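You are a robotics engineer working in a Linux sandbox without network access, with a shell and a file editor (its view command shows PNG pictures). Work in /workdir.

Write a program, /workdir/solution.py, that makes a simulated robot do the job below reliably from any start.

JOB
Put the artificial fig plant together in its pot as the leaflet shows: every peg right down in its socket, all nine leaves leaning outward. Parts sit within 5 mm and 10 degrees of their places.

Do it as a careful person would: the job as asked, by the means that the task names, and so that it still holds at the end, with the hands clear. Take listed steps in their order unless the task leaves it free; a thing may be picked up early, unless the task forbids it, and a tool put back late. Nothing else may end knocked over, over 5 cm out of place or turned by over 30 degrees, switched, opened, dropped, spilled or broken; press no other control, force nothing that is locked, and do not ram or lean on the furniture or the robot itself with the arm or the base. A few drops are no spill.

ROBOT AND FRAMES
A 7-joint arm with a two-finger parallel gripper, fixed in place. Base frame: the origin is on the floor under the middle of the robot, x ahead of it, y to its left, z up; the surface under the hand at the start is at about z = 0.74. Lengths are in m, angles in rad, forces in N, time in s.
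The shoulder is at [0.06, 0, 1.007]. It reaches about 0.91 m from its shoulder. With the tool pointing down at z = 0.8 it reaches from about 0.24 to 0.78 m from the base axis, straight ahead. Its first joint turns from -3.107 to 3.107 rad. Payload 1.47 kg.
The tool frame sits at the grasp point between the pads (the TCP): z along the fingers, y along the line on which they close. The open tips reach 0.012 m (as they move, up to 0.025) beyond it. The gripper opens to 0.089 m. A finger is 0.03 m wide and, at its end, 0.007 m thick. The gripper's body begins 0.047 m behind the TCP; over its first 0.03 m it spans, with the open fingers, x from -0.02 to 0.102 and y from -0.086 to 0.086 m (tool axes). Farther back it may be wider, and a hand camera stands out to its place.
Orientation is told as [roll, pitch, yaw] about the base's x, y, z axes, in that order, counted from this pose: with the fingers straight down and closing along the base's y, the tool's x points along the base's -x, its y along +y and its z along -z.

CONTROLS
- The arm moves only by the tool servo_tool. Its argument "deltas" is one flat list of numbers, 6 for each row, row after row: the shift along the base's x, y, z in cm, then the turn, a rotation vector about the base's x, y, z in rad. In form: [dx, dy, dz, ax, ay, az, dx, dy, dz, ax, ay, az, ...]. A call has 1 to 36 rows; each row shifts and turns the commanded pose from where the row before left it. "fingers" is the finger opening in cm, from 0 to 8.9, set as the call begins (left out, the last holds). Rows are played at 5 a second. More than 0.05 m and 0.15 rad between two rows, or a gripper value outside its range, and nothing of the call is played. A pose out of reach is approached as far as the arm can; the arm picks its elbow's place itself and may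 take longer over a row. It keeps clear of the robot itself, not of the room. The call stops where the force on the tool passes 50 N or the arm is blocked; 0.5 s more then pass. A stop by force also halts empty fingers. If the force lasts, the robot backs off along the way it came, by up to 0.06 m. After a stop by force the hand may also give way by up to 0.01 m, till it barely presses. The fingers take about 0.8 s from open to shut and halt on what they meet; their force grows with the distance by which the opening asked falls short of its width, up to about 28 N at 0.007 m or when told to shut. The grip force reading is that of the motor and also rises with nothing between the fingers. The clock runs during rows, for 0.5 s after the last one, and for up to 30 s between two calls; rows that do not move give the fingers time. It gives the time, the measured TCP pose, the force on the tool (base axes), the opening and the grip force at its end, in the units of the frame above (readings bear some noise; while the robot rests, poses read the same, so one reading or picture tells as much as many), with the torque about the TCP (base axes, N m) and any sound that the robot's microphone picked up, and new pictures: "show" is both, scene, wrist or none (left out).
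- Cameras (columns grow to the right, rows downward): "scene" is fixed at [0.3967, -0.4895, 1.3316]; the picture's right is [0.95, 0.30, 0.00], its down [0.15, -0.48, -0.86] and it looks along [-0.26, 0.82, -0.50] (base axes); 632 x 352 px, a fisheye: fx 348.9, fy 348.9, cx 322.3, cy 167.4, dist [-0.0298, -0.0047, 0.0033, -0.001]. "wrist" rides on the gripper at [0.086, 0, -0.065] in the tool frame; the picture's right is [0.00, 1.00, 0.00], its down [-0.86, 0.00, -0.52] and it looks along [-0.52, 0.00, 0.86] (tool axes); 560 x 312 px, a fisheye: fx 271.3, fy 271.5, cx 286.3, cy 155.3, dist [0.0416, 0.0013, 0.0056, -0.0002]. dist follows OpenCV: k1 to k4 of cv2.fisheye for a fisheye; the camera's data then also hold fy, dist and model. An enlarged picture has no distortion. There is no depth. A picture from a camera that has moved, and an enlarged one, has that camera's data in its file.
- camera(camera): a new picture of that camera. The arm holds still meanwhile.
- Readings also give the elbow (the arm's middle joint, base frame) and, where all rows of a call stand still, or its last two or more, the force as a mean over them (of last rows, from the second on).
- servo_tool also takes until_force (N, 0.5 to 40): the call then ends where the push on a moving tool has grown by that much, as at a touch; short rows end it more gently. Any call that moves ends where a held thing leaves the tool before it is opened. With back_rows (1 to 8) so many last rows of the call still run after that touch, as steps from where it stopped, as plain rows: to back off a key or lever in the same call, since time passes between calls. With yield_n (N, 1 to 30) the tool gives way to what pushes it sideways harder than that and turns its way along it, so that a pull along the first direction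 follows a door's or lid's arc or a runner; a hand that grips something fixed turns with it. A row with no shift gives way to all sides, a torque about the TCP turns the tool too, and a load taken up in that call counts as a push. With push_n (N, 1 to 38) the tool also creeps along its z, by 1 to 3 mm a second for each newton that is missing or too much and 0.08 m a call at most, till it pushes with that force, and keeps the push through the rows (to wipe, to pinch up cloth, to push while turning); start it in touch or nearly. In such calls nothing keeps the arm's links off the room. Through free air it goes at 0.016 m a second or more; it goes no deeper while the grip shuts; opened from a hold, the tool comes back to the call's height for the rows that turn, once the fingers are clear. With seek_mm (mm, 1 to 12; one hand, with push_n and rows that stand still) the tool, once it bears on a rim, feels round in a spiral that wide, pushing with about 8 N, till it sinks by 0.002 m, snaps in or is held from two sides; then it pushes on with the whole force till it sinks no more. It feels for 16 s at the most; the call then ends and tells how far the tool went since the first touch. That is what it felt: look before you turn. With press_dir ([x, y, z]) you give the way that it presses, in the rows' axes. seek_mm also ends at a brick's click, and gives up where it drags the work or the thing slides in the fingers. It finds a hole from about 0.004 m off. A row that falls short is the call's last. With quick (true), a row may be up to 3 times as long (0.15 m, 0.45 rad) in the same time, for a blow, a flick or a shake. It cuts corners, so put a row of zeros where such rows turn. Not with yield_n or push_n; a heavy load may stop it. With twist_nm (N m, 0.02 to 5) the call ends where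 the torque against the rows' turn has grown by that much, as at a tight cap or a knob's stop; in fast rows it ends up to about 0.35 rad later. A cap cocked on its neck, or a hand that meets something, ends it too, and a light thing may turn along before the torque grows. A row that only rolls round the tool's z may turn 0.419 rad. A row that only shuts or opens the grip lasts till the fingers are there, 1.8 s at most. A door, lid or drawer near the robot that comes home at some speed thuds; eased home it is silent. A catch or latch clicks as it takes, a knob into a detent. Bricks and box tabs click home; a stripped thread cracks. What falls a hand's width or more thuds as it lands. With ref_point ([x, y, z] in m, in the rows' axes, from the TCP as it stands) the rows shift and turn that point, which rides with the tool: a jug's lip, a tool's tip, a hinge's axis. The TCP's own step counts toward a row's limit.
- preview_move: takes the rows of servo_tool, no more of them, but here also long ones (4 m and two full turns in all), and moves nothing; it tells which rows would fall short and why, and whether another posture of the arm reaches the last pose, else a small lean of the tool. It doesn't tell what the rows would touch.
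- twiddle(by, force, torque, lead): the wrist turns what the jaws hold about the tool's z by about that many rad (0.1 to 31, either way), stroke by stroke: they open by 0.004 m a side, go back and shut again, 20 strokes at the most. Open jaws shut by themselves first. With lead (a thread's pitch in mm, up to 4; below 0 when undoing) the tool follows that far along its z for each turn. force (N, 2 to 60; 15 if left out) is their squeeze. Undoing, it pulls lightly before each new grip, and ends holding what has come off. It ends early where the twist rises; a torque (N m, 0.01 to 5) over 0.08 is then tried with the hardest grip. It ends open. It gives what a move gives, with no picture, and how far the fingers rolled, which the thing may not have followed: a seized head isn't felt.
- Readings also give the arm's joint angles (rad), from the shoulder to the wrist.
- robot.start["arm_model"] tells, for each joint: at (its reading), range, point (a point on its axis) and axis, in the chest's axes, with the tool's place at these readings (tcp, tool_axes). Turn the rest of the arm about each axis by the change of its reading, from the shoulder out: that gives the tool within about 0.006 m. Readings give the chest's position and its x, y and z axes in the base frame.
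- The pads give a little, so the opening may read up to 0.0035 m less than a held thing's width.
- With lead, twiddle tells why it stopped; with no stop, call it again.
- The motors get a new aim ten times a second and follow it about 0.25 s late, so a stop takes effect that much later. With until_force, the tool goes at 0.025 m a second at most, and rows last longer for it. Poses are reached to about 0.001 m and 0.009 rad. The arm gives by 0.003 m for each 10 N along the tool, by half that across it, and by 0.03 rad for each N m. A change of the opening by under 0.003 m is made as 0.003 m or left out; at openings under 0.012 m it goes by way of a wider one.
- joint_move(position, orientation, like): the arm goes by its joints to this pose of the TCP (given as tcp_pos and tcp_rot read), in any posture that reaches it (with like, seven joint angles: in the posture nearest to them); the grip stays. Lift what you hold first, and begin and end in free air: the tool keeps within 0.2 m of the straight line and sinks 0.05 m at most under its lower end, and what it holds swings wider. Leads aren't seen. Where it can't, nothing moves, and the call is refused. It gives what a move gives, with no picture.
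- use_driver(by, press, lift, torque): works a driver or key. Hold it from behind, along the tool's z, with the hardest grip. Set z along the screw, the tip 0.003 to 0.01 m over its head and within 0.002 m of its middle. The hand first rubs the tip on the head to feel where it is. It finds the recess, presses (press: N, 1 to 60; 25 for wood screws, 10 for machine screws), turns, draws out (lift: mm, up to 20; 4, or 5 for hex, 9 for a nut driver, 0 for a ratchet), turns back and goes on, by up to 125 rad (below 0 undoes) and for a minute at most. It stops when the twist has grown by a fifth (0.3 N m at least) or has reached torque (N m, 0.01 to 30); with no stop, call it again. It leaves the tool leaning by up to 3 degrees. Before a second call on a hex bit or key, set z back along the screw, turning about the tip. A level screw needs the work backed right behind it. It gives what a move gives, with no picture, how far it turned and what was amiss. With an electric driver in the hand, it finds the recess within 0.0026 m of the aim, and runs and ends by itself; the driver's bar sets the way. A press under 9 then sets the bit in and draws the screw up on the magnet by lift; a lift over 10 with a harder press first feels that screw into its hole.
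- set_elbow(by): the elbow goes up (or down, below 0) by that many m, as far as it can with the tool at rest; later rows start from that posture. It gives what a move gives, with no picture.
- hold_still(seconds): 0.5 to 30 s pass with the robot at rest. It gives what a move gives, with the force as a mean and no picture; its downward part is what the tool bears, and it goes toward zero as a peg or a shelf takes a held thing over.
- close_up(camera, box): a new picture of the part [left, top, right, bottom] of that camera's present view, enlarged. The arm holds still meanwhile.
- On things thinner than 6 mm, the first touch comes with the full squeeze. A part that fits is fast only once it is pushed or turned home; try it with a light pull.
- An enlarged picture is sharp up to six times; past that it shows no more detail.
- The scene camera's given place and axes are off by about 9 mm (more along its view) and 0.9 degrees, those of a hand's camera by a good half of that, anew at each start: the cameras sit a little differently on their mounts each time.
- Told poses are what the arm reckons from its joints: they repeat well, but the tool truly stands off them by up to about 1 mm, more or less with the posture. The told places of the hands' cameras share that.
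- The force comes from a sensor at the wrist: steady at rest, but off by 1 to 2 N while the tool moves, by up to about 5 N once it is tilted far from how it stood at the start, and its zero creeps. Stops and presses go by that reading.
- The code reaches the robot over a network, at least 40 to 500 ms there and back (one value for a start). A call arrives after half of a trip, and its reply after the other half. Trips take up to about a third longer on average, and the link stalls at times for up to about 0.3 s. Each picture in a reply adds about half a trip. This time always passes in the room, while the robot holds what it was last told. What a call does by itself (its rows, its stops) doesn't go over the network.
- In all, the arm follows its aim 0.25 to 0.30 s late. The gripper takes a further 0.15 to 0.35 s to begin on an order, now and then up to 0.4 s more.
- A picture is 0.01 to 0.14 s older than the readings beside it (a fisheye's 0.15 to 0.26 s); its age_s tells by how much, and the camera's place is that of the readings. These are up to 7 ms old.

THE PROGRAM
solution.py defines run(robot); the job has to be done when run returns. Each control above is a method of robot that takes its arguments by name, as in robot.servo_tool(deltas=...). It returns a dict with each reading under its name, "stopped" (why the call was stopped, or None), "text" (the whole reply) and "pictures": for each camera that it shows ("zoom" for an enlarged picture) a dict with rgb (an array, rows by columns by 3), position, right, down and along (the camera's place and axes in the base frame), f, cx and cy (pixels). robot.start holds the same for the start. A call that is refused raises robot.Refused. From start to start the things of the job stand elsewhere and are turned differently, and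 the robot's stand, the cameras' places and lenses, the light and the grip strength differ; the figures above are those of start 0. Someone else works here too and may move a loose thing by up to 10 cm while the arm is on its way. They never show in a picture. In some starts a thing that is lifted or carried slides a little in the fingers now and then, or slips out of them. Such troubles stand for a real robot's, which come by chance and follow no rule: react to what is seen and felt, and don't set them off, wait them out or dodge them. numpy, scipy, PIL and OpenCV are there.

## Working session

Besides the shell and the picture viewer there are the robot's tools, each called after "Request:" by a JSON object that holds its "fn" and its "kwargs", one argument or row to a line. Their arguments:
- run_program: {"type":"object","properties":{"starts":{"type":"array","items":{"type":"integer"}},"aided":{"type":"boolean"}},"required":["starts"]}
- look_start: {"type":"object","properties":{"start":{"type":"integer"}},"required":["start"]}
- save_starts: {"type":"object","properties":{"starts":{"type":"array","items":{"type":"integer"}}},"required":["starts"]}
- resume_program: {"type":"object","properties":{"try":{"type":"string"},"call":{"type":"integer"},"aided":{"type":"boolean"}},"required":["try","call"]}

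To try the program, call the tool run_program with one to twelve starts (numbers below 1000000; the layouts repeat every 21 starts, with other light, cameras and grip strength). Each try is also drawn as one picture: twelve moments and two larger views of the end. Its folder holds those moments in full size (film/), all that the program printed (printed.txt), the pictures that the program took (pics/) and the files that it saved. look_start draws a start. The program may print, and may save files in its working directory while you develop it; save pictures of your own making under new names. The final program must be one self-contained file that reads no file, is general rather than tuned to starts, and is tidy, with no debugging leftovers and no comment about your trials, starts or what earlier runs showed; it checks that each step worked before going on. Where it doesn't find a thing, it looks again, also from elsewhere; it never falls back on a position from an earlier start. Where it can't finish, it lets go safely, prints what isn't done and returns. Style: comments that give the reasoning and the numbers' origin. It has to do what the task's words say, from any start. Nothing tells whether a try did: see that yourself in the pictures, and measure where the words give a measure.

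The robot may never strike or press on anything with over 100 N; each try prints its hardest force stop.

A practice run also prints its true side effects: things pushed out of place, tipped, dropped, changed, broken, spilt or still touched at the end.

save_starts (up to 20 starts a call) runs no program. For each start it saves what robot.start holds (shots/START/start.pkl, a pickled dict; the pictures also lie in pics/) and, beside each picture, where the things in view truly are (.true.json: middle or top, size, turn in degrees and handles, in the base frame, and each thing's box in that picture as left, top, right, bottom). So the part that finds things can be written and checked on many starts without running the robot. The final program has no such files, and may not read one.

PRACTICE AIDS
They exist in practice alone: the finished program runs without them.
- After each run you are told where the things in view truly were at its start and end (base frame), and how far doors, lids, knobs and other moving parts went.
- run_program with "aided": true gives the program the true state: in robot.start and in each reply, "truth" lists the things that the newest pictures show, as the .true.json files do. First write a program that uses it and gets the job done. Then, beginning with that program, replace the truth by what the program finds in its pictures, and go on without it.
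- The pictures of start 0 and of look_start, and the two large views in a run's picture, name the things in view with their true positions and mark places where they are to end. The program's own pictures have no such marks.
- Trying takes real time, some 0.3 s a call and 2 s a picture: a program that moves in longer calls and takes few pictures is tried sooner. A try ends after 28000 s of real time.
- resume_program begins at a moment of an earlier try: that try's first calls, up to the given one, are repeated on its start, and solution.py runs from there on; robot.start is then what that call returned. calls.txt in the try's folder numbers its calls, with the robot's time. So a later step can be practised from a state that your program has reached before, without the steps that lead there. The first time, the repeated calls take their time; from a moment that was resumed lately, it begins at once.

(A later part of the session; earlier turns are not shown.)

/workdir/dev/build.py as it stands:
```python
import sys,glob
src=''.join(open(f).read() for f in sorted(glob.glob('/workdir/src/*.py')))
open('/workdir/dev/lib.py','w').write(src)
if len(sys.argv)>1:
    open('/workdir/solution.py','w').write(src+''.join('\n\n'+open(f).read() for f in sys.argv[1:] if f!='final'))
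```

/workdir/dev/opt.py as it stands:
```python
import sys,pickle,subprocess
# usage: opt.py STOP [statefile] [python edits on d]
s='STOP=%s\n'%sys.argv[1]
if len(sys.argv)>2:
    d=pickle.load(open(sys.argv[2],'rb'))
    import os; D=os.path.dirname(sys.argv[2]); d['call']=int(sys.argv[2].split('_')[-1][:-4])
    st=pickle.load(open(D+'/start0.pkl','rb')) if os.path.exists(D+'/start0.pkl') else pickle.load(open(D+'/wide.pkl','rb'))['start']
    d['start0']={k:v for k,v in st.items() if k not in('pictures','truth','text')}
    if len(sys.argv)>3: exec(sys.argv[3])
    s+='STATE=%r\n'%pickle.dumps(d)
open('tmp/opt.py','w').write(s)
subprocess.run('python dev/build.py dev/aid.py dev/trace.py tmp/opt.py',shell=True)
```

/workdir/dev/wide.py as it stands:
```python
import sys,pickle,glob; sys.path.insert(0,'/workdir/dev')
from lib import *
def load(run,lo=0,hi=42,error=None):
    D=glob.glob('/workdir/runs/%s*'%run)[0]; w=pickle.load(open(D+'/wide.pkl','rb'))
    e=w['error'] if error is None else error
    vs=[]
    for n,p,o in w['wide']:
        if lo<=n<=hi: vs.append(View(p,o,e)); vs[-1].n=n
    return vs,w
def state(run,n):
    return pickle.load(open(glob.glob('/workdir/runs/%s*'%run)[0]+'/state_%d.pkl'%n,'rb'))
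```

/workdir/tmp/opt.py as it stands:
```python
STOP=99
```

```bash
cd /workdir; for d in runs/031_*; do echo "== $d"; ls -l --time-style=full-iso $d/log.txt $d/start0.pkl | awk '{print $7,$9}' | tr '\n' ' '; echo; cat $d/printed.txt | tail -4; grep -c . $d/log.txt; tail -2 $d/log.txt | cut -c1-200; grep -c 'is in\.' $d/log.txt; done
```

```text
== runs/031_start66
22:51:36.466755899 runs/031_start66/log.txt 20:55:54.399072913 runs/031_start66/start0.pkl 
1692 The plant is complete.
lacking 0 cpu 503
1432
1687.6 #840    servo 2 {} p [0.3012, 0.4184, 1.1425] F [-0.4, 0.7, -0.6] w 0.0204   q [0.9, 0.02, 0.18, 1.53, -0.06, 1.56, -2.11]
1692.1 #840 >> The plant is complete.
14
== runs/031_start68
21:49:06.558618843 runs/031_start68/log.txt 20:56:22.673045118 runs/031_start68/start0.pkl 
184 Setback: the plant is not where it was.
249 Setback: the pot had moved.
825
 903.8 #517     @ [0.0, 0.0, 0.0] aim [0.01, -0.0, -0.0]
 903.8 #517    fit medium leaf r6.0 a 0.96  [-0.34, -0.11, 1.05, 0.0, -0.49, 0.4]
6
== runs/031_start72
21:45:22.198610643 runs/031_start72/log.txt 20:56:25.212932587 runs/031_start72/start0.pkl 
452 Setback: the large leaf slipped out of the fingers.
666 Setback: the medium leaf slipped out of the fingers.
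798
 714.3 #504   things holder [0.425 0.255 0.752] 0; holder [ 0.359 -0.33   0.752] 0; leaflet [ 0.762 -0.178  0.875] 0; small leaf [ 0.368 -0.407  0.759] 50; bud [ 0.272 -0.413  0.783] 1; short trunk [0
 714.3 #504 TAKE medium leaf [ 0.449 -0.046  0.752] tilt 54 False
7
== runs/031_start78
22:30:48.718710295 runs/031_start78/log.txt 20:56:54.375121479 runs/031_start78/start0.pkl 
853
 867.3 #495     @ [0.0, 0.1, 0.0] aim [0.0, 0.1, 0.0]
 867.3 #495    fit medium leaf r6.0 a 0.97  [-0.23, 0.08, -0.0, 0.03, -0.44, 0.18]
8
== runs/031_start84
22:38:29.314727129 runs/031_start84/log.txt 20:55:55.594782102 runs/031_start84/start0.pkl 
1115 The plant is complete.
lacking 0 cpu 475
1238
1102.6 #684    servo 2 {} p [0.4614, -0.0473, 1.1426] F [-0.3, -0.7, -0.3] w 0.0204   q [-0.11, -0.26, 0.02, 1.82, -0.05, 1.54, -2.22]
1114.7 #684 >> The plant is complete.
14
== runs/031_start85
21:49:06.586618844 runs/031_start85/log.txt 20:56:25.885285017 runs/031_start85/start0.pkl 
880
 891.1 #509     @ [0.0, 0.0, 0.0] aim [0.0, -0.0, 0.0]
 891.1 #509    fit small leaf r6.0 a 0.99  [0.14, 0.14, -0.31, -0.04, -0.41, 0.09]
10
== runs/031_start86
22:30:48.938710303 runs/031_start86/log.txt 20:56:55.410758987 runs/031_start86/start0.pkl 
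562 Setback: the large leaf is not seen as it was gripped.
854
 888.2 #481 >> The medium leaf is in.
 888.2 #481 TAKE medium leaf [0.39 0.34 0.75] tilt 52 True
7
== runs/031_start88
22:30:48.594710290 runs/031_start88/log.txt 20:55:53.471246689 runs/031_start88/start0.pkl 
850
 856.1 #489     @ [0.04, -0.38, -0.15] aim [-0.37, -0.29, 0.43]
 856.1 #489    fit small leaf r2.0 a 0.96 [0.98, 0.92] [0.08, -0.15, 0.03, -0.02, -0.04, 0.0]
10
== runs/031_start90
22:30:48.570710289 runs/031_start90/log.txt 20:55:55.437271662 runs/031_start90/start0.pkl 
238 Setback: the small leaf slipped out of the fingers.
974
 835.6 #575    fit small leaf r2.0 a 0.97  [0.33, -0.14, 0.02, 0.78, -0.18, 0.7]
 835.6 #575    offset [-0.02, -0.59, 60.92] rot [-0.4, 0.8, -1.2] terr [1.3, 0.7, -0.3]
10
== runs/031_start91
22:30:48.530710288 runs/031_start91/log.txt 20:56:54.943425395 runs/031_start91/start0.pkl 
914
 741.2 #519    fit small leaf r2.0 a 0.92  [0.03, -0.0, 0.01, -0.05, -0.22, -0.04]
 741.2 #519    offset [-0.49, -0.18, 17.91] rot [-0.3, 0.2, -0.1] terr [1.9, -1.1, 0.2]
10
== runs/031_start92
21:58:50.610640189 runs/031_start92/log.txt 20:56:52.985447321 runs/031_start92/start0.pkl 
690 Setback: the short trunk has moved.
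815
 769.0 #485     @ [0.58, -1.35, -0.6] aim [0.0, -0.0, -0.0]
 769.0 #485    fit short trunk r6.0 a 0.96  [-1.29, 2.91, -3.41, -2.57, -1.51, -0.46]
9
== runs/031_start95
21:50:55.778622835 runs/031_start95/log.txt 20:56:25.819875331 runs/031_start95/start0.pkl 
138 Setback: the gravel bed slipped out of the fingers.
919
 777.1 #553    servo 5 {'until_force': 10} p [0.5061, 0.071, 0.8194] F [0.2, -0.8, -0.3] w 0.0279   q [0.24, 0.18, -0.03, 2.3, -0.26, 0.68, -1.37]
 801.6 #554     @ [-0.25, -0.8, 0.12] aim [0.11, -0.22, -0.22]
9
```

```bash
cd /workdir; cat dev/sv.py; cat dev/off.py; cat dev/dry.py | head -60
```

```text
import sys,re,time; sys.path.insert(0,'/workdir/dev')
from wide import *
def truths(run,upto):
    out=[]
    for l in open(glob.glob('/workdir/runs/%s*'%run)[0]+'/log.txt'):
        m=re.search(r'#(\d+)\s+truth (.*) (\[.*\]) (\d+)',l)
        if m and int(m[1])<=upto: out.append((m[2].replace('plastic ','').replace(' piece','').replace('white plant ','').replace('stem ',''),np.array(eval(m[3])),int(m[4])))
    return out
def sweep_end(run):
    for l in open(glob.glob('/workdir/runs/%s*'%run)[0]+'/log.txt'):
        m=re.search(r'#(\d+) (SEARCH|GAUGE)',l)
        if m: return int(m[1])
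class Rob: pass
def replay(run):
    n=sweep_end(run); vs,w=load(run,0,n); r=Rob(); r.start=w['start']; job=Job(r); job.search=lambda e:None
    def sweep():
        for v in vs: v.T=v.told@job.hand.error
        return vs
    job.sweep=sweep; job.survey(); return job,vs,truths(run,n)
if __name__=='__main__':
    for run in sys.argv[1:]:
        t0=time.time(); job,vs,tr=replay(run); bad=[]
        for name,c,tilt in tr:
            d=min([norm((t.middle-c)[:2 if name in('leaflet',) else 3]) for t in job.things if t.name==name]+[9])
            if d>(0.012 if 'trunk' in name or name=='leaflet' else 0.006): bad.append('%s %s %s'%(name,c[:2],'MISSING' if d>0.1 else '%.0fmm'%(d/MM)))
        print(run,len(vs),'views %.0fs'%(time.time()-t0),'edge',job.scene.edge.min(0).round(2),job.scene.edge.max(0).round(2),bad,'weak',[(t.name,round(t.agreement,2)) for t in job.things if t.agreement<0.65],flush=True)
import sys; sys.path.insert(0,'/workdir/dev')
from sv import *
def job_at(run,n):
    d=state(run,n); D=glob.glob('/workdir/runs/%s*'%run)[0]; w=pickle.load(open(D+'/wide.pkl','rb')); r=Rob(); r.start=w['start'] if 'wrist' in w['start'].get('pictures',{}) else pickle.load(open(sorted(glob.glob('/workdir/runs/*_%s/wide.pkl'%D.split('_')[-1]))[0],'rb'))['start']; j=Job(r)
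    j.hand.error=d['error']; j.table=d['table']; s=j.scene=Scene.__new__(Scene); s.table,s.white,s.edge=d['table'],d['white'],d['edge']; s.things=[]; j.clues=d['clues']; j.doubt=d.get('doubt',False)
    for k,z,T,n in d['things']: s.things.append(Thing(k,z,T)); s.things[-1].parked=n
    if d['plant']:
        j.plant=Plant(s.things[d['plant'][0]]); j.planner=Planner(j.hand.joints,j.table,s.edge)
        for i,seat in d['plant'][1]: j.plant.attach(s.things[i],seat)
    j.hand.T=d['T']; q=j.hand.joints.solve(d['T']); j.hand.reply=dict(r.start); j.hand.reply['joint angles']=q; j.hand.reply['width']=0.02
    if d['held']: k,z,G,b=d['held']; j.held=Thing(k,z,j.hand.T@inv(G)); j.grasp=j.gripped=Grasp(j.held,G); j.bound_for_plant=b
    return j
import sys,time,pickle,glob; sys.path.insert(0,'/workdir/dev')
sys.argv,ARG=sys.argv[:1],sys.argv[1:]; __name__='x'
exec(open('tmp/top.py').read())
SURV={int(f.split('start')[1].split('/')[0]):f for f in sorted(glob.glob('/workdir/runs/01[0-3]*/survey.pkl'))}
def desc(p):
    G=p.grasp.G; z=-G[:3,2]; y=G[:3,1]; psi=np.degrees(np.arctan2(-y[0],y[1])); zz=turn(z=-psi*DEG)[:3,:3]@z; beta=np.degrees(np.arctan2(-zz[0],zz[2]))
    return '%.1f(s%d p%d)'%(p.cost,round(psi),round(beta))
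def world(s):
    things,hull,err=loadf(s); J=Joints(pickle.load(open(SURV[s],'rb'))['start']); return things,hull,Planner(J,0.74,hull[:,0]*MM)
def dry(things,P):
    plant=Plant([t for t in things if t.kind=='pot'][0]); out=[]
    try:
      for kind,size in STEPS:
        if not any((t.kind,t.size)==(kind,size) and t not in plant.parts for t in things): raise Setback('missing')
        for k in range(12):
            o=Order(P,plant,things); part,go=o.next(kind,size)
            if go=='push':
                sh=P.push(part,o.without(part)); out.append('{push '+part.name+'}'); part.parked+=1
                if sh is None: raise Setback('no drag')
                part.T=shift(*(sh[1]-sh[0])[:3,3]*0.8)@part.T; part.parked=0; continue
            if go=='in':
                p=o.into_plant(part); seat=inv(plant.base(part).T)@p.end
                if p.cost>3: out.append(part.name[:1]+part.kind[0].upper()+desc(p))
                part.T=p.end@turn(y=DROOP*(part.kind=='leaf')); plant.attach(part,seat); break
            p=o.aside(part)
            E=P.parking(part,p.grasp,o.without(part),lambda E:o.later(part,E)); out.append('['+part.name[:1]+part.kind[0].upper()+(desc(p) if p.cost>5 else '')+']')
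            if E is None: raise Setback('no parking')
            ax=plant.pot.T[:2,3]; cr=lambda p: ax[0]*p[1]-ax[1]*p[0]>0
            out[-1]+='%.2f%s'%(inside(P.edge,E[:2,3]),'X' if cr(E[:2,3])!=cr(part.middle) else '')
            part.T=settled(part,E); part.parked+=1
    except Setback as e: out.append('FAIL '+str(e))
    return plant,out
if ARG:
  ims=[]
  for s in eval(ARG[0]):
    things,hull,P=world(s); t0=time.time(); plant,out=dry(things,P)
    print(s,'%.0fs'%(time.time()-t0),*out,flush=True)
    if len(ARG)>1:
        print([(t.name,t.T[:3,3].round(3),round(lean(t.T)/DEG),t.parked) for t in things if t not in plant.parts and t.kind=='leaf']); ims.append(topview(things,hull,sc=500))
  if ims: mont(ims,2,950)
```

```bash
cd /workdir; cat dev/ed.py; awk 'length>120{print FILENAME":"FNR": "length}' src/*.py; grep -n "\.view\b\|traces" src/*.py | cut -c1-170; grep -n "slipped\|truth gravel\|things" runs/031_start95/log.txt | head -12 | cut -c1-200
```

```text
A='src/a_geom.py';B='src/b_sight.py';C='src/c_arm.py';D='src/d_room.py';E_='src/e_find.py';F='src/f_plan.py';G='src/g_plant.py';H='src/h_job.py'
def sub(f,a,b):
    s=open(f).read(); assert s.count(a)==1,(f,s.count(a),a); open(f,'w').write(s.replace(a,b))
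src/a_geom.py:212: 123
src/b_sight.py:59: 127
src/e_find.py:17: 123
src/e_find.py:95: 127
src/e_find.py:119: 123
src/f_plan.py:90: 132
src/f_plan.py:112: 124
src/f_plan.py:176: 126
src/f_plan.py:200: 126
src/f_plan.py:219: 128
src/f_plan.py:328: 129
src/f_plan.py:361: 122
src/h_job.py:120: 125
src/h_job.py:125: 123
src/b_sight.py:108:        self.view, self.points, self.silhouette, self.piece = view, points[keep], silhouette[keep], piece[keep]
src/b_sight.py:142:    Returns x and the traces at x.
src/b_sight.py:149:        traces = [(Trace(view, shape, place(x), screen, reach, count), place) for view, shape, place, screen in links]
src/b_sight.py:150:        traces = [(t, place) for t, place in traces if len(t.points)]
src/b_sight.py:151:        if not traces or not reach:
src/b_sight.py:154:            ((t.view.pixels(apply(place(x + step), t.points)) - t.u) * t.normal).sum(1) * t.pixel * 1e3
src/b_sight.py:155:            for step in np.diag(sigma) * 1e-3], 1) for t, place in traces])
src/b_sight.py:156:        offset, weight, pixel = (np.concatenate([getattr(t, name) for t, _ in traces])
src/b_sight.py:174:    return x, [t for t, _ in traces]
src/b_sight.py:177:def agreement(traces, pieces=None):
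src/b_sight.py:179:    hits = [t.hits()[t.silhouette & (True if pieces is None else np.isin(t.piece, pieces))] for t in traces]
src/b_sight.py:199:    x, thing.traces = align(links, sigma, reach, **how)
src/b_sight.py:201:    return agreement(thing.traces)
src/c_arm.py:175:        x, traces = align(links, np.multiply(sigma, ([MM] * 3 + [DEG] * 3) * (len(sights) + 1)), reach,
src/c_arm.py:182:        return agreement(traces)
src/e_find.py:206:                g.agreement *= min(sum(trace.silhouette.sum() for trace in g.traces) / 120, 1)
src/e_find.py:283:        return agrees < 0.4 and sum(t.silhouette.sum() for t in trial.traces) > 50
src/h_job.py:293:            if settle(part, views + [view], self.things, reach) < 0.5 or agreement(part.traces[-1:]) < 0.4:
4:   0.0 #1       truth gravel bed [0.248, -0.287, 0.748] 0
84:  80.5 #85   things pot [ 0.543 -0.114  0.783] 0; holder [0.425 0.254 0.751] 0; holder [ 0.428 -0.353  0.751] 0; leaflet [ 0.785 -0.232  0.874] 0; medium leaf [ 0.612 -0.24   0.743] 52; large leaf 
122: 137.6 #117 >> Setback: the gravel bed slipped out of the fingers.
140: 159.3 #139   things holder [0.425 0.254 0.751] 0; holder [ 0.428 -0.353  0.751] 0; leaflet [ 0.785 -0.232  0.874] 0; medium leaf [ 0.612 -0.24   0.743] 52; large leaf [0.622 0.092 0.743] 41; smal
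160: 179.3 #154       truth gravel bed [0.247, -0.286, 0.793] 0
165: 181.6 #156       truth gravel bed [0.247, -0.286, 0.866] 0
167: 183.2 #157       truth gravel bed [0.403, -0.243, 0.877] 0
169: 185.3 #158       truth gravel bed [0.542, -0.115, 0.872] 0
176: 189.5 #162       truth gravel bed [0.543, -0.113, 0.846] 0
183: 192.1 #164       truth gravel bed [0.543, -0.113, 0.839] 0
189: 194.1 #166       truth gravel bed [0.544, -0.113, 0.82] 0
```

```bash
cd /workdir; python dev/opt.py 99; rm -rf runs/00[0-9]*/pics runs/01[4-9]*/pics
```

```text
(no output)
```

Request:
{"fn": "run_program", "kwargs": {
  "starts": [78,96,97,98,100,101,102,103],
  "aided": true
}}

```text
start 78: the program ran to its end; ended at 1082 s after 735 calls; force stops 0; side effects: none; picture: runs/032_start78/film.png
truly, at the start (base frame, m): white plant pot middle [0.556, 0.36, 0.784], turned 117.0 degrees; gravel bed middle [0.427, 0.223, 0.748], turned -55.0 degrees; long trunk piece middle [0.267, 0.415, 0.787], turned 52.0 degrees; large plastic leaf middle [0.511, 0.556, 0.744], turned 123.0 degrees; large plastic leaf middle [0.288, 0.554, 0.797], turned 40.0 degrees; large plastic leaf middle [0.289, 0.711, 0.744], turned 50.0 degrees; medium trunk piece middle [0.344, 0.321, 0.778], turned 15.0 degrees; medium plastic leaf middle [0.662, 0.262, 0.8], turned 53.0 degrees; medium plastic leaf middle [0.726, 0.213, 0.8], turned 53.0 degrees; medium plastic leaf middle [0.79, 0.165, 0.8], turned 53.0 degrees; short trunk piece middle [0.136, 0.563, 0.778], turned -59.0 degrees; small plastic leaf middle [0.517, 0.042, 0.744], turned -52.0 degrees; small plastic leaf middle [0.614, -0.079, 0.744], turned -76.0 degrees; small plastic leaf middle [0.656, 0.053,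 0.759], turned -126.0 degrees; plastic bud middle [0.704, 0.025, 0.784], turned -37.0 degrees; stem holder middle [0.671, 0.142, 0.753], turned -37.0 degrees
truly, at the end (base frame, m): white plant pot middle [0.556, 0.36, 0.784], turned 117.0 degrees; gravel bed middle [0.556, 0.36, 0.82], turned -123.0 degrees; long trunk piece middle [0.564, 0.36, 0.851], turned -3.0 degrees; large plastic leaf middle [0.646, 0.355, 0.909], turned -3.0 degrees; large plastic leaf middle [0.516, 0.441, 0.909], turned 117.0 degrees; large plastic leaf middle [0.506, 0.285, 0.909], turned -123.0 degrees; medium trunk piece middle [0.559, 0.353, 0.91], turned 115.0 degrees; medium plastic leaf middle [0.487, 0.366, 0.967], turned 175.0 degrees; medium plastic leaf middle [0.584, 0.297, 0.967], turned -65.0 degrees; medium plastic leaf middle [0.594, 0.417, 0.967], turned 55.0 degrees; short trunk piece middle [0.562, 0.36, 0.961], turned -3.0 degrees; small plastic leaf middle [0.533, 0.406, 1.011], turned 117.0 degrees; small plastic leaf middle [0.606, 0.357, 1.011], turned -3.0 degrees; small plastic leaf middle [0.528, 0.318, 1.011], turned -123.0 degrees; plastic bud middle [0.556, 0.36, 1.013], turned -72.0 degrees; stem holder middle [0.672, 0.142, 0.753], turned -37.0 degrees
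876 Setback: the small leaf cannot go in as it is held.
1082 The plant is complete.
lacking 0 cpu 69 MB 297 158

start 96: the program ran to its end; ended at 1853 s after 1015 calls; force stops 0; side effects: none; picture: runs/032_start96/film.png
truly, at the start (base frame, m): white plant pot middle [0.557, -0.105, 0.784], turned -54.0 degrees; gravel bed middle [0.359, -0.004, 0.748], turned 98.0 degrees; long trunk piece middle [0.598, 0.042, 0.787], turned -128.0 degrees; large plastic leaf middle [0.722, 0.06, 0.797], turned 11.0 degrees; large plastic leaf middle [0.705, 0.146, 0.797], turned 11.0 degrees; large plastic leaf middle [0.497, 0.412, 0.744], turned 16.0 degrees; medium trunk piece middle [0.362, 0.442, 0.777], turned -139.0 degrees; medium plastic leaf middle [0.609, -0.244, 0.744], turned -8.0 degrees; medium plastic leaf middle [0.557, -0.37, 0.747], turned -65.0 degrees; medium plastic leaf middle [0.638, -0.519, 0.744], turned 55.0 degrees; short trunk piece middle [0.394, 0.14, 0.774], turned -77.0 degrees; small plastic leaf middle [0.436, -0.1, 0.744], turned 56.0 degrees; small plastic leaf middle [0.29, -0.383, 0.736], turned -180.0 degrees; small plastic leaf middle [0.418, -0.445, 0.797], turned 2.0 degrees; plastic bud middle [0.393, -0.51, 0.784], turned -88.0 degrees; stem holder middle [0.463, -0.412, 0.753], turned -88.0 degrees
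truly, at the end (base frame, m): white plant pot middle [0.557, -0.105, 0.784], turned -54.0 degrees; gravel bed middle [0.556, -0.105, 0.82], turned 104.0 degrees; long trunk piece middle [0.562, -0.112, 0.851], turned -53.0 degrees; large plastic leaf middle [0.591, -0.021, 0.909], turned 67.0 degrees; large plastic leaf middle [0.467, -0.116, 0.909], turned -173.0 degrees; large plastic leaf middle [0.61, -0.177, 0.909], turned -53.0 degrees; medium trunk piece middle [0.553, -0.111, 0.91], turned 68.0 degrees; medium plastic leaf middle [0.513, -0.05, 0.967], turned 128.0 degrees; medium plastic leaf middle [0.625, -0.095, 0.967], turned 8.0 degrees; medium plastic leaf middle [0.531, -0.169, 0.967], turned -112.0 degrees; short trunk piece middle [0.559, -0.099, 0.961], turned 70.0 degrees; small plastic leaf middle [0.574, -0.057, 1.011], turned 70.0 degrees; small plastic leaf middle [0.589, -0.144, 1.011], turned -50.0 degrees; small plastic leaf middle [0.507, -0.114, 1.011], turned -170.0 degrees; plastic bud middle [0.556, -0.104, 1.013], turned -145.0 degrees
293 Setback: the medium leaf slipped out of the fingers.
440 Setback: the medium leaf had to be pushed free.
592 Setback: the medium leaf had to be pushed free.
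1429 Setback: the small leaf slipped out of the fingers.
1565 Setback: the small leaf did not stay as it was put down.
1852 The plant is complete.
lacking 0 cpu 106 MB 285 179

start 97: the program ran to its end; ended at 1130 s after 818 calls; force stops 0; side effects: none; picture: runs/032_start97/film.png
truly, at the start (base frame, m): white plant pot middle [0.462, 0.333, 0.784], turned -52.0 degrees; gravel bed middle [0.565, 0.417, 0.748], turned -49.0 degrees; long trunk piece middle [0.529, 0.2, 0.782], turned -165.0 degrees; large plastic leaf middle [0.363, 0.529, 0.797], turned 45.0 degrees; large plastic leaf middle [0.324, 0.659, 0.744], turned 137.0 degrees; large plastic leaf middle [0.254, 0.781, 0.744], turned 58.0 degrees; medium trunk piece middle [0.371, 0.248, 0.777], turned -157.0 degrees; medium plastic leaf middle [0.611, 0.294, 0.744], turned 118.0 degrees; medium plastic leaf middle [0.731, 0.107, 0.8], turned 48.0 degrees; medium plastic leaf middle [0.813, -0.001, 0.755], turned 177.0 degrees; short trunk piece middle [0.064, 0.627, 0.774], turned 53.0 degrees; small plastic leaf middle [0.545, 0.057, 0.759], turned 17.0 degrees; small plastic leaf middle [0.615, 0.027, 0.797], turned 48.0 degrees; small plastic leaf middle [0.744, -0.059, 0.747], turned -55.0 degrees; plastic bud middle [0.692, -0.079, 0.784], turned -42.0 degrees; stem holder middle [0.67, 0.04, 0.753], turned -42.0 degrees
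truly, at the end (base frame, m): white plant pot middle [0.399, 0.381, 0.784], turned -51.0 degrees; gravel bed middle [0.399, 0.382, 0.82], turned -31.0 degrees; long trunk piece middle [0.39, 0.38, 0.851], turned -171.0 degrees; large plastic leaf middle [0.431, 0.466, 0.909], turned 69.0 degrees; large plastic leaf middle [0.31, 0.368, 0.909], turned -171.0 degrees; large plastic leaf middle [0.456, 0.312, 0.909], turned -51.0 degrees; medium trunk piece middle [0.397, 0.375, 0.91], turned 70.0 degrees; medium plastic leaf middle [0.468, 0.393, 0.967], turned 10.0 degrees; medium plastic leaf middle [0.355, 0.435, 0.967], turned 130.0 degrees; medium plastic leaf middle [0.376, 0.317, 0.967], turned -110.0 degrees; short trunk piece middle [0.403, 0.377, 0.961], turned -49.0 degrees; small plastic leaf middle [0.349, 0.372, 1.011], turned -169.0 degrees; small plastic leaf middle [0.416, 0.43, 1.011], turned 71.0 degrees; small plastic leaf middle [0.432, 0.343, 1.011], turned -49.0 degrees; plastic bud middle [0.399, 0.382, 1.013], turned 84.0 degrees
135 Setback: the plant is not where it was.
199 Setback: the pot had moved.
467 Setback: the large leaf slipped out of the fingers.
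1129 The plant is complete.
lacking 0 cpu 73 MB 399 164

start 98: the program ran to its end; ended at 999 s after 645 calls; force stops 0; side effects: none; picture: runs/032_start98/film.png
truly, at the start (base frame, m): white plant pot middle [0.494, 0.076, 0.784], turned 160.0 degrees; gravel bed middle [0.356, 0.084, 0.748], turned -91.0 degrees; long trunk piece middle [0.636, 0.205, 0.782], turned -35.0 degrees; large plastic leaf middle [0.606, 0.347, 0.797], turned -12.0 degrees; large plastic leaf middle [0.624, 0.433, 0.797], turned -12.0 degrees; large plastic leaf middle [0.642, 0.519, 0.797], turned -12.0 degrees; medium trunk piece middle [0.348, 0.412, 0.777], turned -166.0 degrees; medium plastic leaf middle [0.602, -0.056, 0.744], turned 179.0 degrees; medium plastic leaf middle [0.655, -0.156, 0.744], turned 10.0 degrees; medium plastic leaf middle [0.61, -0.328, 0.744], turned 153.0 degrees; short trunk piece middle [0.44, 0.228, 0.774], turned -131.0 degrees; small plastic leaf middle [0.408, -0.071, 0.797], turned -20.0 degrees; small plastic leaf middle [0.386, -0.131, 0.797], turned -20.0 degrees; small plastic leaf middle [0.364, -0.191, 0.797], turned -20.0 degrees; plastic bud middle [0.317, -0.242, 0.784], turned -110.0 degrees; stem holder middle [0.418, -0.177, 0.753], turned -110.0 degrees
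truly, at the end (base frame, m): white plant pot middle [0.494, 0.076, 0.784], turned 160.0 degrees; gravel bed middle [0.494, 0.076, 0.82], turned -117.0 degrees; long trunk piece middle [0.501, 0.081, 0.851], turned 40.0 degrees; large plastic leaf middle [0.563, 0.134, 0.909], turned 40.0 degrees; large plastic leaf middle [0.41, 0.107, 0.909], turned 160.0 degrees; large plastic leaf middle [0.51, -0.013, 0.909], turned -80.0 degrees; medium trunk piece middle [0.493, 0.083, 0.91], turned -80.0 degrees; medium plastic leaf middle [0.441, 0.031, 0.967], turned -140.0 degrees; medium plastic leaf middle [0.56, 0.052, 0.967], turned -20.0 degrees; medium plastic leaf middle [0.482, 0.144, 0.967], turned 100.0 degrees; short trunk piece middle [0.5, 0.08, 0.961], turned 40.0 degrees; small plastic leaf middle [0.503, 0.025, 1.011], turned -80.0 degrees; small plastic leaf middle [0.534, 0.108, 1.011], turned 40.0 degrees; small plastic leaf middle [0.447, 0.093, 1.011], turned 160.0 degrees; plastic bud middle [0.495, 0.076, 1.013], turned -129.0 degrees
999 The plant is complete.
lacking 0 cpu 51 MB 275 164

start 100: the program ran to its end; ended at 1238 s after 811 calls; force stops 0; side effects: none; picture: runs/032_start100/film.png
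truly, at the start (base frame, m): white plant pot middle [0.571, 0.126, 0.784], turned -124.0 degrees; gravel bed middle [0.436, 0.048, 0.748], turned -89.0 degrees; long trunk piece middle [0.386, 0.215, 0.782], turned -160.0 degrees; large plastic leaf middle [0.635, 0.313, 0.797], turned 0.0 degrees; large plastic leaf middle [0.635, 0.401, 0.797], turned 0.0 degrees; large plastic leaf middle [0.608, 0.515, 0.744], turned -45.0 degrees; medium trunk piece middle [0.344, 0.475, 0.778], turned -116.0 degrees; medium plastic leaf middle [0.562, -0.093, 0.744], turned 162.0 degrees; medium plastic leaf middle [0.636, -0.269, 0.744], turned -11.0 degrees; medium plastic leaf middle [0.6, -0.359, 0.8], turned 10.0 degrees; short trunk piece middle [0.344, 0.337, 0.774], turned 115.0 degrees; small plastic leaf middle [0.465, -0.048, 0.744], turned 45.0 degrees; small plastic leaf middle [0.497, -0.283, 0.749], turned -86.0 degrees; small plastic leaf middle [0.367, -0.332, 0.754], turned -84.0 degrees; plastic bud middle [0.442, -0.403, 0.784], turned -80.0 degrees; stem holder middle [0.529, 0.401, 0.753], turned -90.0 degrees
truly, at the end (base frame, m): white plant pot middle [0.571, 0.126, 0.784], turned -124.0 degrees; gravel bed middle [0.571, 0.127, 0.82], turned -167.0 degrees; long trunk piece middle [0.566, 0.119, 0.851], turned -123.0 degrees; large plastic leaf middle [0.531, 0.207, 0.909], turned 117.0 degrees; large plastic leaf middle [0.661, 0.122, 0.909], turned -3.0 degrees; large plastic leaf middle [0.521, 0.051, 0.909], turned -123.0 degrees; medium trunk piece middle [0.575, 0.133, 0.91], turned -122.0 degrees; medium plastic leaf middle [0.608, 0.185, 0.967], turned 58.0 degrees; medium plastic leaf middle [0.502, 0.129, 0.967], turned 178.0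 degrees; medium plastic leaf middle [0.604, 0.065, 0.967], turned -62.0 degrees; short trunk piece middle [0.568, 0.121, 0.961], turned -120.0 degrees; small plastic leaf middle [0.546, 0.082, 1.011], turned -120.0 degrees; small plastic leaf middle [0.622, 0.126, 1.011], turned 0.0 degrees; small plastic leaf middle [0.545, 0.17, 1.011], turned 120.0 degrees; plastic bud middle [0.572, 0.127, 1.013], turned -117.0 degrees
398 Setback: the large leaf slipped out of the fingers.
939 Setback: the small leaf slipped out of the fingers.
1237 The plant is complete.
lacking 0 cpu 64 MB 300 164

start 101: the program ran to its end; ended at 878 s after 674 calls; force stops 0; side effects: none; picture: runs/032_start101/film.png
truly, at the start (base frame, m): white plant pot middle [0.539, -0.149, 0.784], turned -68.0 degrees; gravel bed middle [0.366, -0.152, 0.748], turned -175.0 degrees; long trunk piece middle [0.36, 0.031, 0.782], turned -51.0 degrees; large plastic leaf middle [0.638, 0.039, 0.797], turned -2.0 degrees; large plastic leaf middle [0.675, 0.147, 0.747], turned -17.0 degrees; large plastic leaf middle [0.723, 0.35, 0.744], turned 70.0 degrees; medium trunk piece middle [0.513, 0.139, 0.782], turned -19.0 degrees; medium plastic leaf middle [0.556, -0.375, 0.753], turned -157.0 degrees; medium plastic leaf middle [0.56, -0.483, 0.754], turned 147.0 degrees; medium plastic leaf middle [0.561, -0.664, 0.744], turned -170.0 degrees; short trunk piece middle [0.334, 0.211, 0.774], turned -12.0 degrees; small plastic leaf middle [0.452, -0.307, 0.797], turned 2.0 degrees; small plastic leaf middle [0.328, -0.361, 0.744], turned 152.0 degrees; small plastic leaf middle [0.455, -0.435, 0.797], turned 2.0 degrees; plastic bud middle [0.43, -0.5, 0.784],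 turned -88.0 degrees; stem holder middle [0.535, 0.13, 0.753], turned -92.0 degrees
truly, at the end (base frame, m): white plant pot middle [0.539, -0.149, 0.784], turned -68.0 degrees; gravel bed middle [0.539, -0.15, 0.82], turned 172.0 degrees; long trunk piece middle [0.53, -0.148, 0.851], turned 172.0 degrees; large plastic leaf middle [0.595, -0.078, 0.909], turned 52.0 degrees; large plastic leaf middle [0.45, -0.136, 0.909], turned 172.0 degrees; large plastic leaf middle [0.573, -0.233, 0.909], turned -68.0 degrees; medium trunk piece middle [0.546, -0.15, 0.91], turned 172.0 degrees; medium plastic leaf middle [0.513, -0.085, 0.967], turned 112.0 degrees; medium plastic leaf middle [0.496, -0.203, 0.967], turned -128.0 degrees; medium plastic leaf middle [0.608, -0.157, 0.967], turned -8.0 degrees; short trunk piece middle [0.533, -0.148, 0.961], turned 170.0 degrees; small plastic leaf middle [0.572, -0.11, 1.011], turned 50.0 degrees; small plastic leaf middle [0.557, -0.196, 1.011], turned -70.0 degrees; small plastic leaf middle [0.489, -0.14, 1.011], turned 170.0 degrees; plastic bud middle [0.539, -0.149, 1.013], turned 42.0 degrees; stem holder middle [0.535, 0.13, 0.753], turned -92.0 degrees
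121 Setback: the gravel bed has moved.
878 The plant is complete.
lacking 0 cpu 58 MB 303 162

start 102: the program ran to its end; ended at 1139 s after 645 calls; force stops 0; side effects: none; picture: runs/032_start102/film.png
truly, at the start (base frame, m): white plant pot middle [0.537, -0.059, 0.784], turned 93.0 degrees; gravel bed middle [0.347, -0.124, 0.748], turned -76.0 degrees; long trunk piece middle [0.365, 0.136, 0.782], turned 91.0 degrees; large plastic leaf middle [0.695, 0.103, 0.744], turned 114.0 degrees; large plastic leaf middle [0.581, 0.255, 0.797], turned 0.0 degrees; large plastic leaf middle [0.666, 0.418, 0.744], turned -80.0 degrees; medium trunk piece middle [0.398, 0.438, 0.777], turned -26.0 degrees; medium plastic leaf middle [0.548, -0.189, 0.744], turned -2.0 degrees; medium plastic leaf middle [0.529, -0.299, 0.747], turned -176.0 degrees; medium plastic leaf middle [0.482, -0.457, 0.8], turned 3.0 degrees; short trunk piece middle [0.325, 0.23, 0.774], turned 132.0 degrees; small plastic leaf middle [0.351, -0.247, 0.747], turned 113.0 degrees; small plastic leaf middle [0.341, -0.351, 0.797], turned 3.0 degrees; small plastic leaf middle [0.344, -0.415, 0.797], turned 3.0 degrees; plastic bud middle [0.32, -0.481, 0.784], turned -87.0 degrees; stem holder middle [0.475, 0.255, 0.753], turned -90.0 degrees
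truly, at the end (base frame, m): white plant pot middle [0.537, -0.059, 0.784], turned 93.0 degrees; gravel bed middle [0.537, -0.059, 0.82], turned -57.0 degrees; long trunk piece middle [0.529, -0.064, 0.851], turned -147.0 degrees; large plastic leaf middle [0.532, 0.031, 0.909], turned 93.0 degrees; large plastic leaf middle [0.462, -0.108, 0.909], turned -147.0 degrees; large plastic leaf middle [0.617, -0.099, 0.909], turned -27.0 degrees; medium trunk piece middle [0.53, -0.055, 0.91], turned -27.0 degrees; medium plastic leaf middle [0.475, -0.028, 0.967], turned 153.0 degrees; medium plastic leaf middle [0.595, -0.021, 0.967], turned 33.0 degrees; medium plastic leaf middle [0.541, -0.128, 0.967], turned -87.0 degrees; short trunk piece middle [0.532, -0.062, 0.961], turned -148.0 degrees; small plastic leaf middle [0.582, -0.083, 1.011], turned -28.0 degrees; small plastic leaf middle [0.494, -0.086, 1.011], turned -148.0 degrees; small plastic leaf middle [0.536, -0.008, 1.011], turned 92.0 degrees; plastic bud middle [0.537, -0.059, 1.013], turned 104.0 degrees
820 Setback: no way to take the small leaf as it lies.
1139 The plant is complete.
lacking 0 cpu 49 MB 279 168

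start 103: the program ran to its end; ended at 1056 s after 711 calls; force stops 0; side effects: none; picture: runs/032_start103/film.png
truly, at the start (base frame, m): white plant pot middle [0.593, -0.11, 0.784], turned 170.0 degrees; gravel bed middle [0.407, -0.05, 0.748], turned -74.0 degrees; long trunk piece middle [0.452, 0.139, 0.787], turned -62.0 degrees; large plastic leaf middle [0.598, 0.132, 0.744], turned 36.0 degrees; large plastic leaf middle [0.598, 0.242, 0.797], turned -2.0 degrees; large plastic leaf middle [0.59, 0.364, 0.757], turned -140.0 degrees; medium trunk piece middle [0.44, 0.245, 0.782], turned 10.0 degrees; medium plastic leaf middle [0.632, -0.226, 0.744], turned 2.0 degrees; medium plastic leaf middle [0.599, -0.362, 0.744], turned 176.0 degrees; medium plastic leaf middle [0.646, -0.551, 0.744], turned -77.0 degrees; short trunk piece middle [0.421, 0.386, 0.774], turned -162.0 degrees; small plastic leaf middle [0.365, -0.25, 0.744], turned -133.0 degrees; small plastic leaf middle [0.398, -0.418, 0.797], turned 10.0 degrees; small plastic leaf middle [0.409, -0.481, 0.797], turned 10.0 degrees; plastic bud middle [0.394, -0.548, 0.784], turned -80.0 degrees; stem holder middle [0.449, -0.441, 0.753], turned -80.0 degrees
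truly, at the end (base frame, m): white plant pot middle [0.593, -0.11, 0.784], turned 170.0 degrees; gravel bed middle [0.593, -0.11, 0.82], turned 148.0 degrees; long trunk piece middle [0.596, -0.118, 0.851], turned -70.0 degrees; large plastic leaf middle [0.652, -0.042, 0.909], turned 50.0 degrees; large plastic leaf middle [0.624, -0.195, 0.909], turned -70.0 degrees; large plastic leaf middle [0.505, -0.093, 0.909], turned 170.0 degrees; medium trunk piece middle [0.6, -0.112, 0.91], turned 169.0 degrees; medium plastic leaf middle [0.548, -0.163, 0.967], turned -131.0 degrees; medium plastic leaf middle [0.571, -0.045, 0.967], turned 109.0 degrees; medium plastic leaf middle [0.661, -0.123, 0.967], turned -11.0 degrees; short trunk piece middle [0.595, -0.116, 0.961], turned -71.0 degrees; small plastic leaf middle [0.611, -0.158, 1.011], turned -71.0 degrees; small plastic leaf middle [0.627, -0.072, 1.011], turned 49.0 degrees; small plastic leaf middle [0.543, -0.101, 1.011], turned 169.0 degrees; plastic bud middle [0.593, -0.11, 1.013], turned -96.0 degrees; leaflet middle [0.812, -0.222, 0.873], turned -101.0 degrees
1056 The plant is complete.
lacking 0 cpu 65 MB 302 163
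```

```bash
cd /workdir; cp -r src src_bak_032; python dev/build.py final; wc solution.py; tail -5 solution.py; cat dev/fin.py | head -30
```

```text
  2307  15953 118888 solution.py
        job.leave()
    if job.lacking:
        print('Not done. Still to be put in:', ', '.join(Thing(*step).name for step in job.lacking))
    else:
        print('All parts were put in, but the last check could not be made.' if job.doubt else 'The plant is complete.')
import sys,glob,re,collections
for d in sorted(sum((glob.glob('runs/%s*'%p) for p in sys.argv[1:]),[])):
    out=[]; o=None; ins=False; cam=''
    for l in open(d+'/log.txt'):
        m=re.search(r'PINCH (\w+ ?\w*)',l)
        if m: name=m[1].strip(); ins=False
        if ' INSERT' in l: ins=True
        if ' PARK' in l: ins=False
        m=re.search(r'offset (\[.*\]) rot',l)
        if m: o=eval(m[1])
        if 'LET_GO' in l and ins: out.append('%s%s %.1f'%(name[0].upper(),name.split()[-1][0],o[2]))
        if ' camera ' in l: cam=l.split('camera')[1].strip().replace(', ',',')
    print(d[9:],cam,'|',' '.join(out))
```

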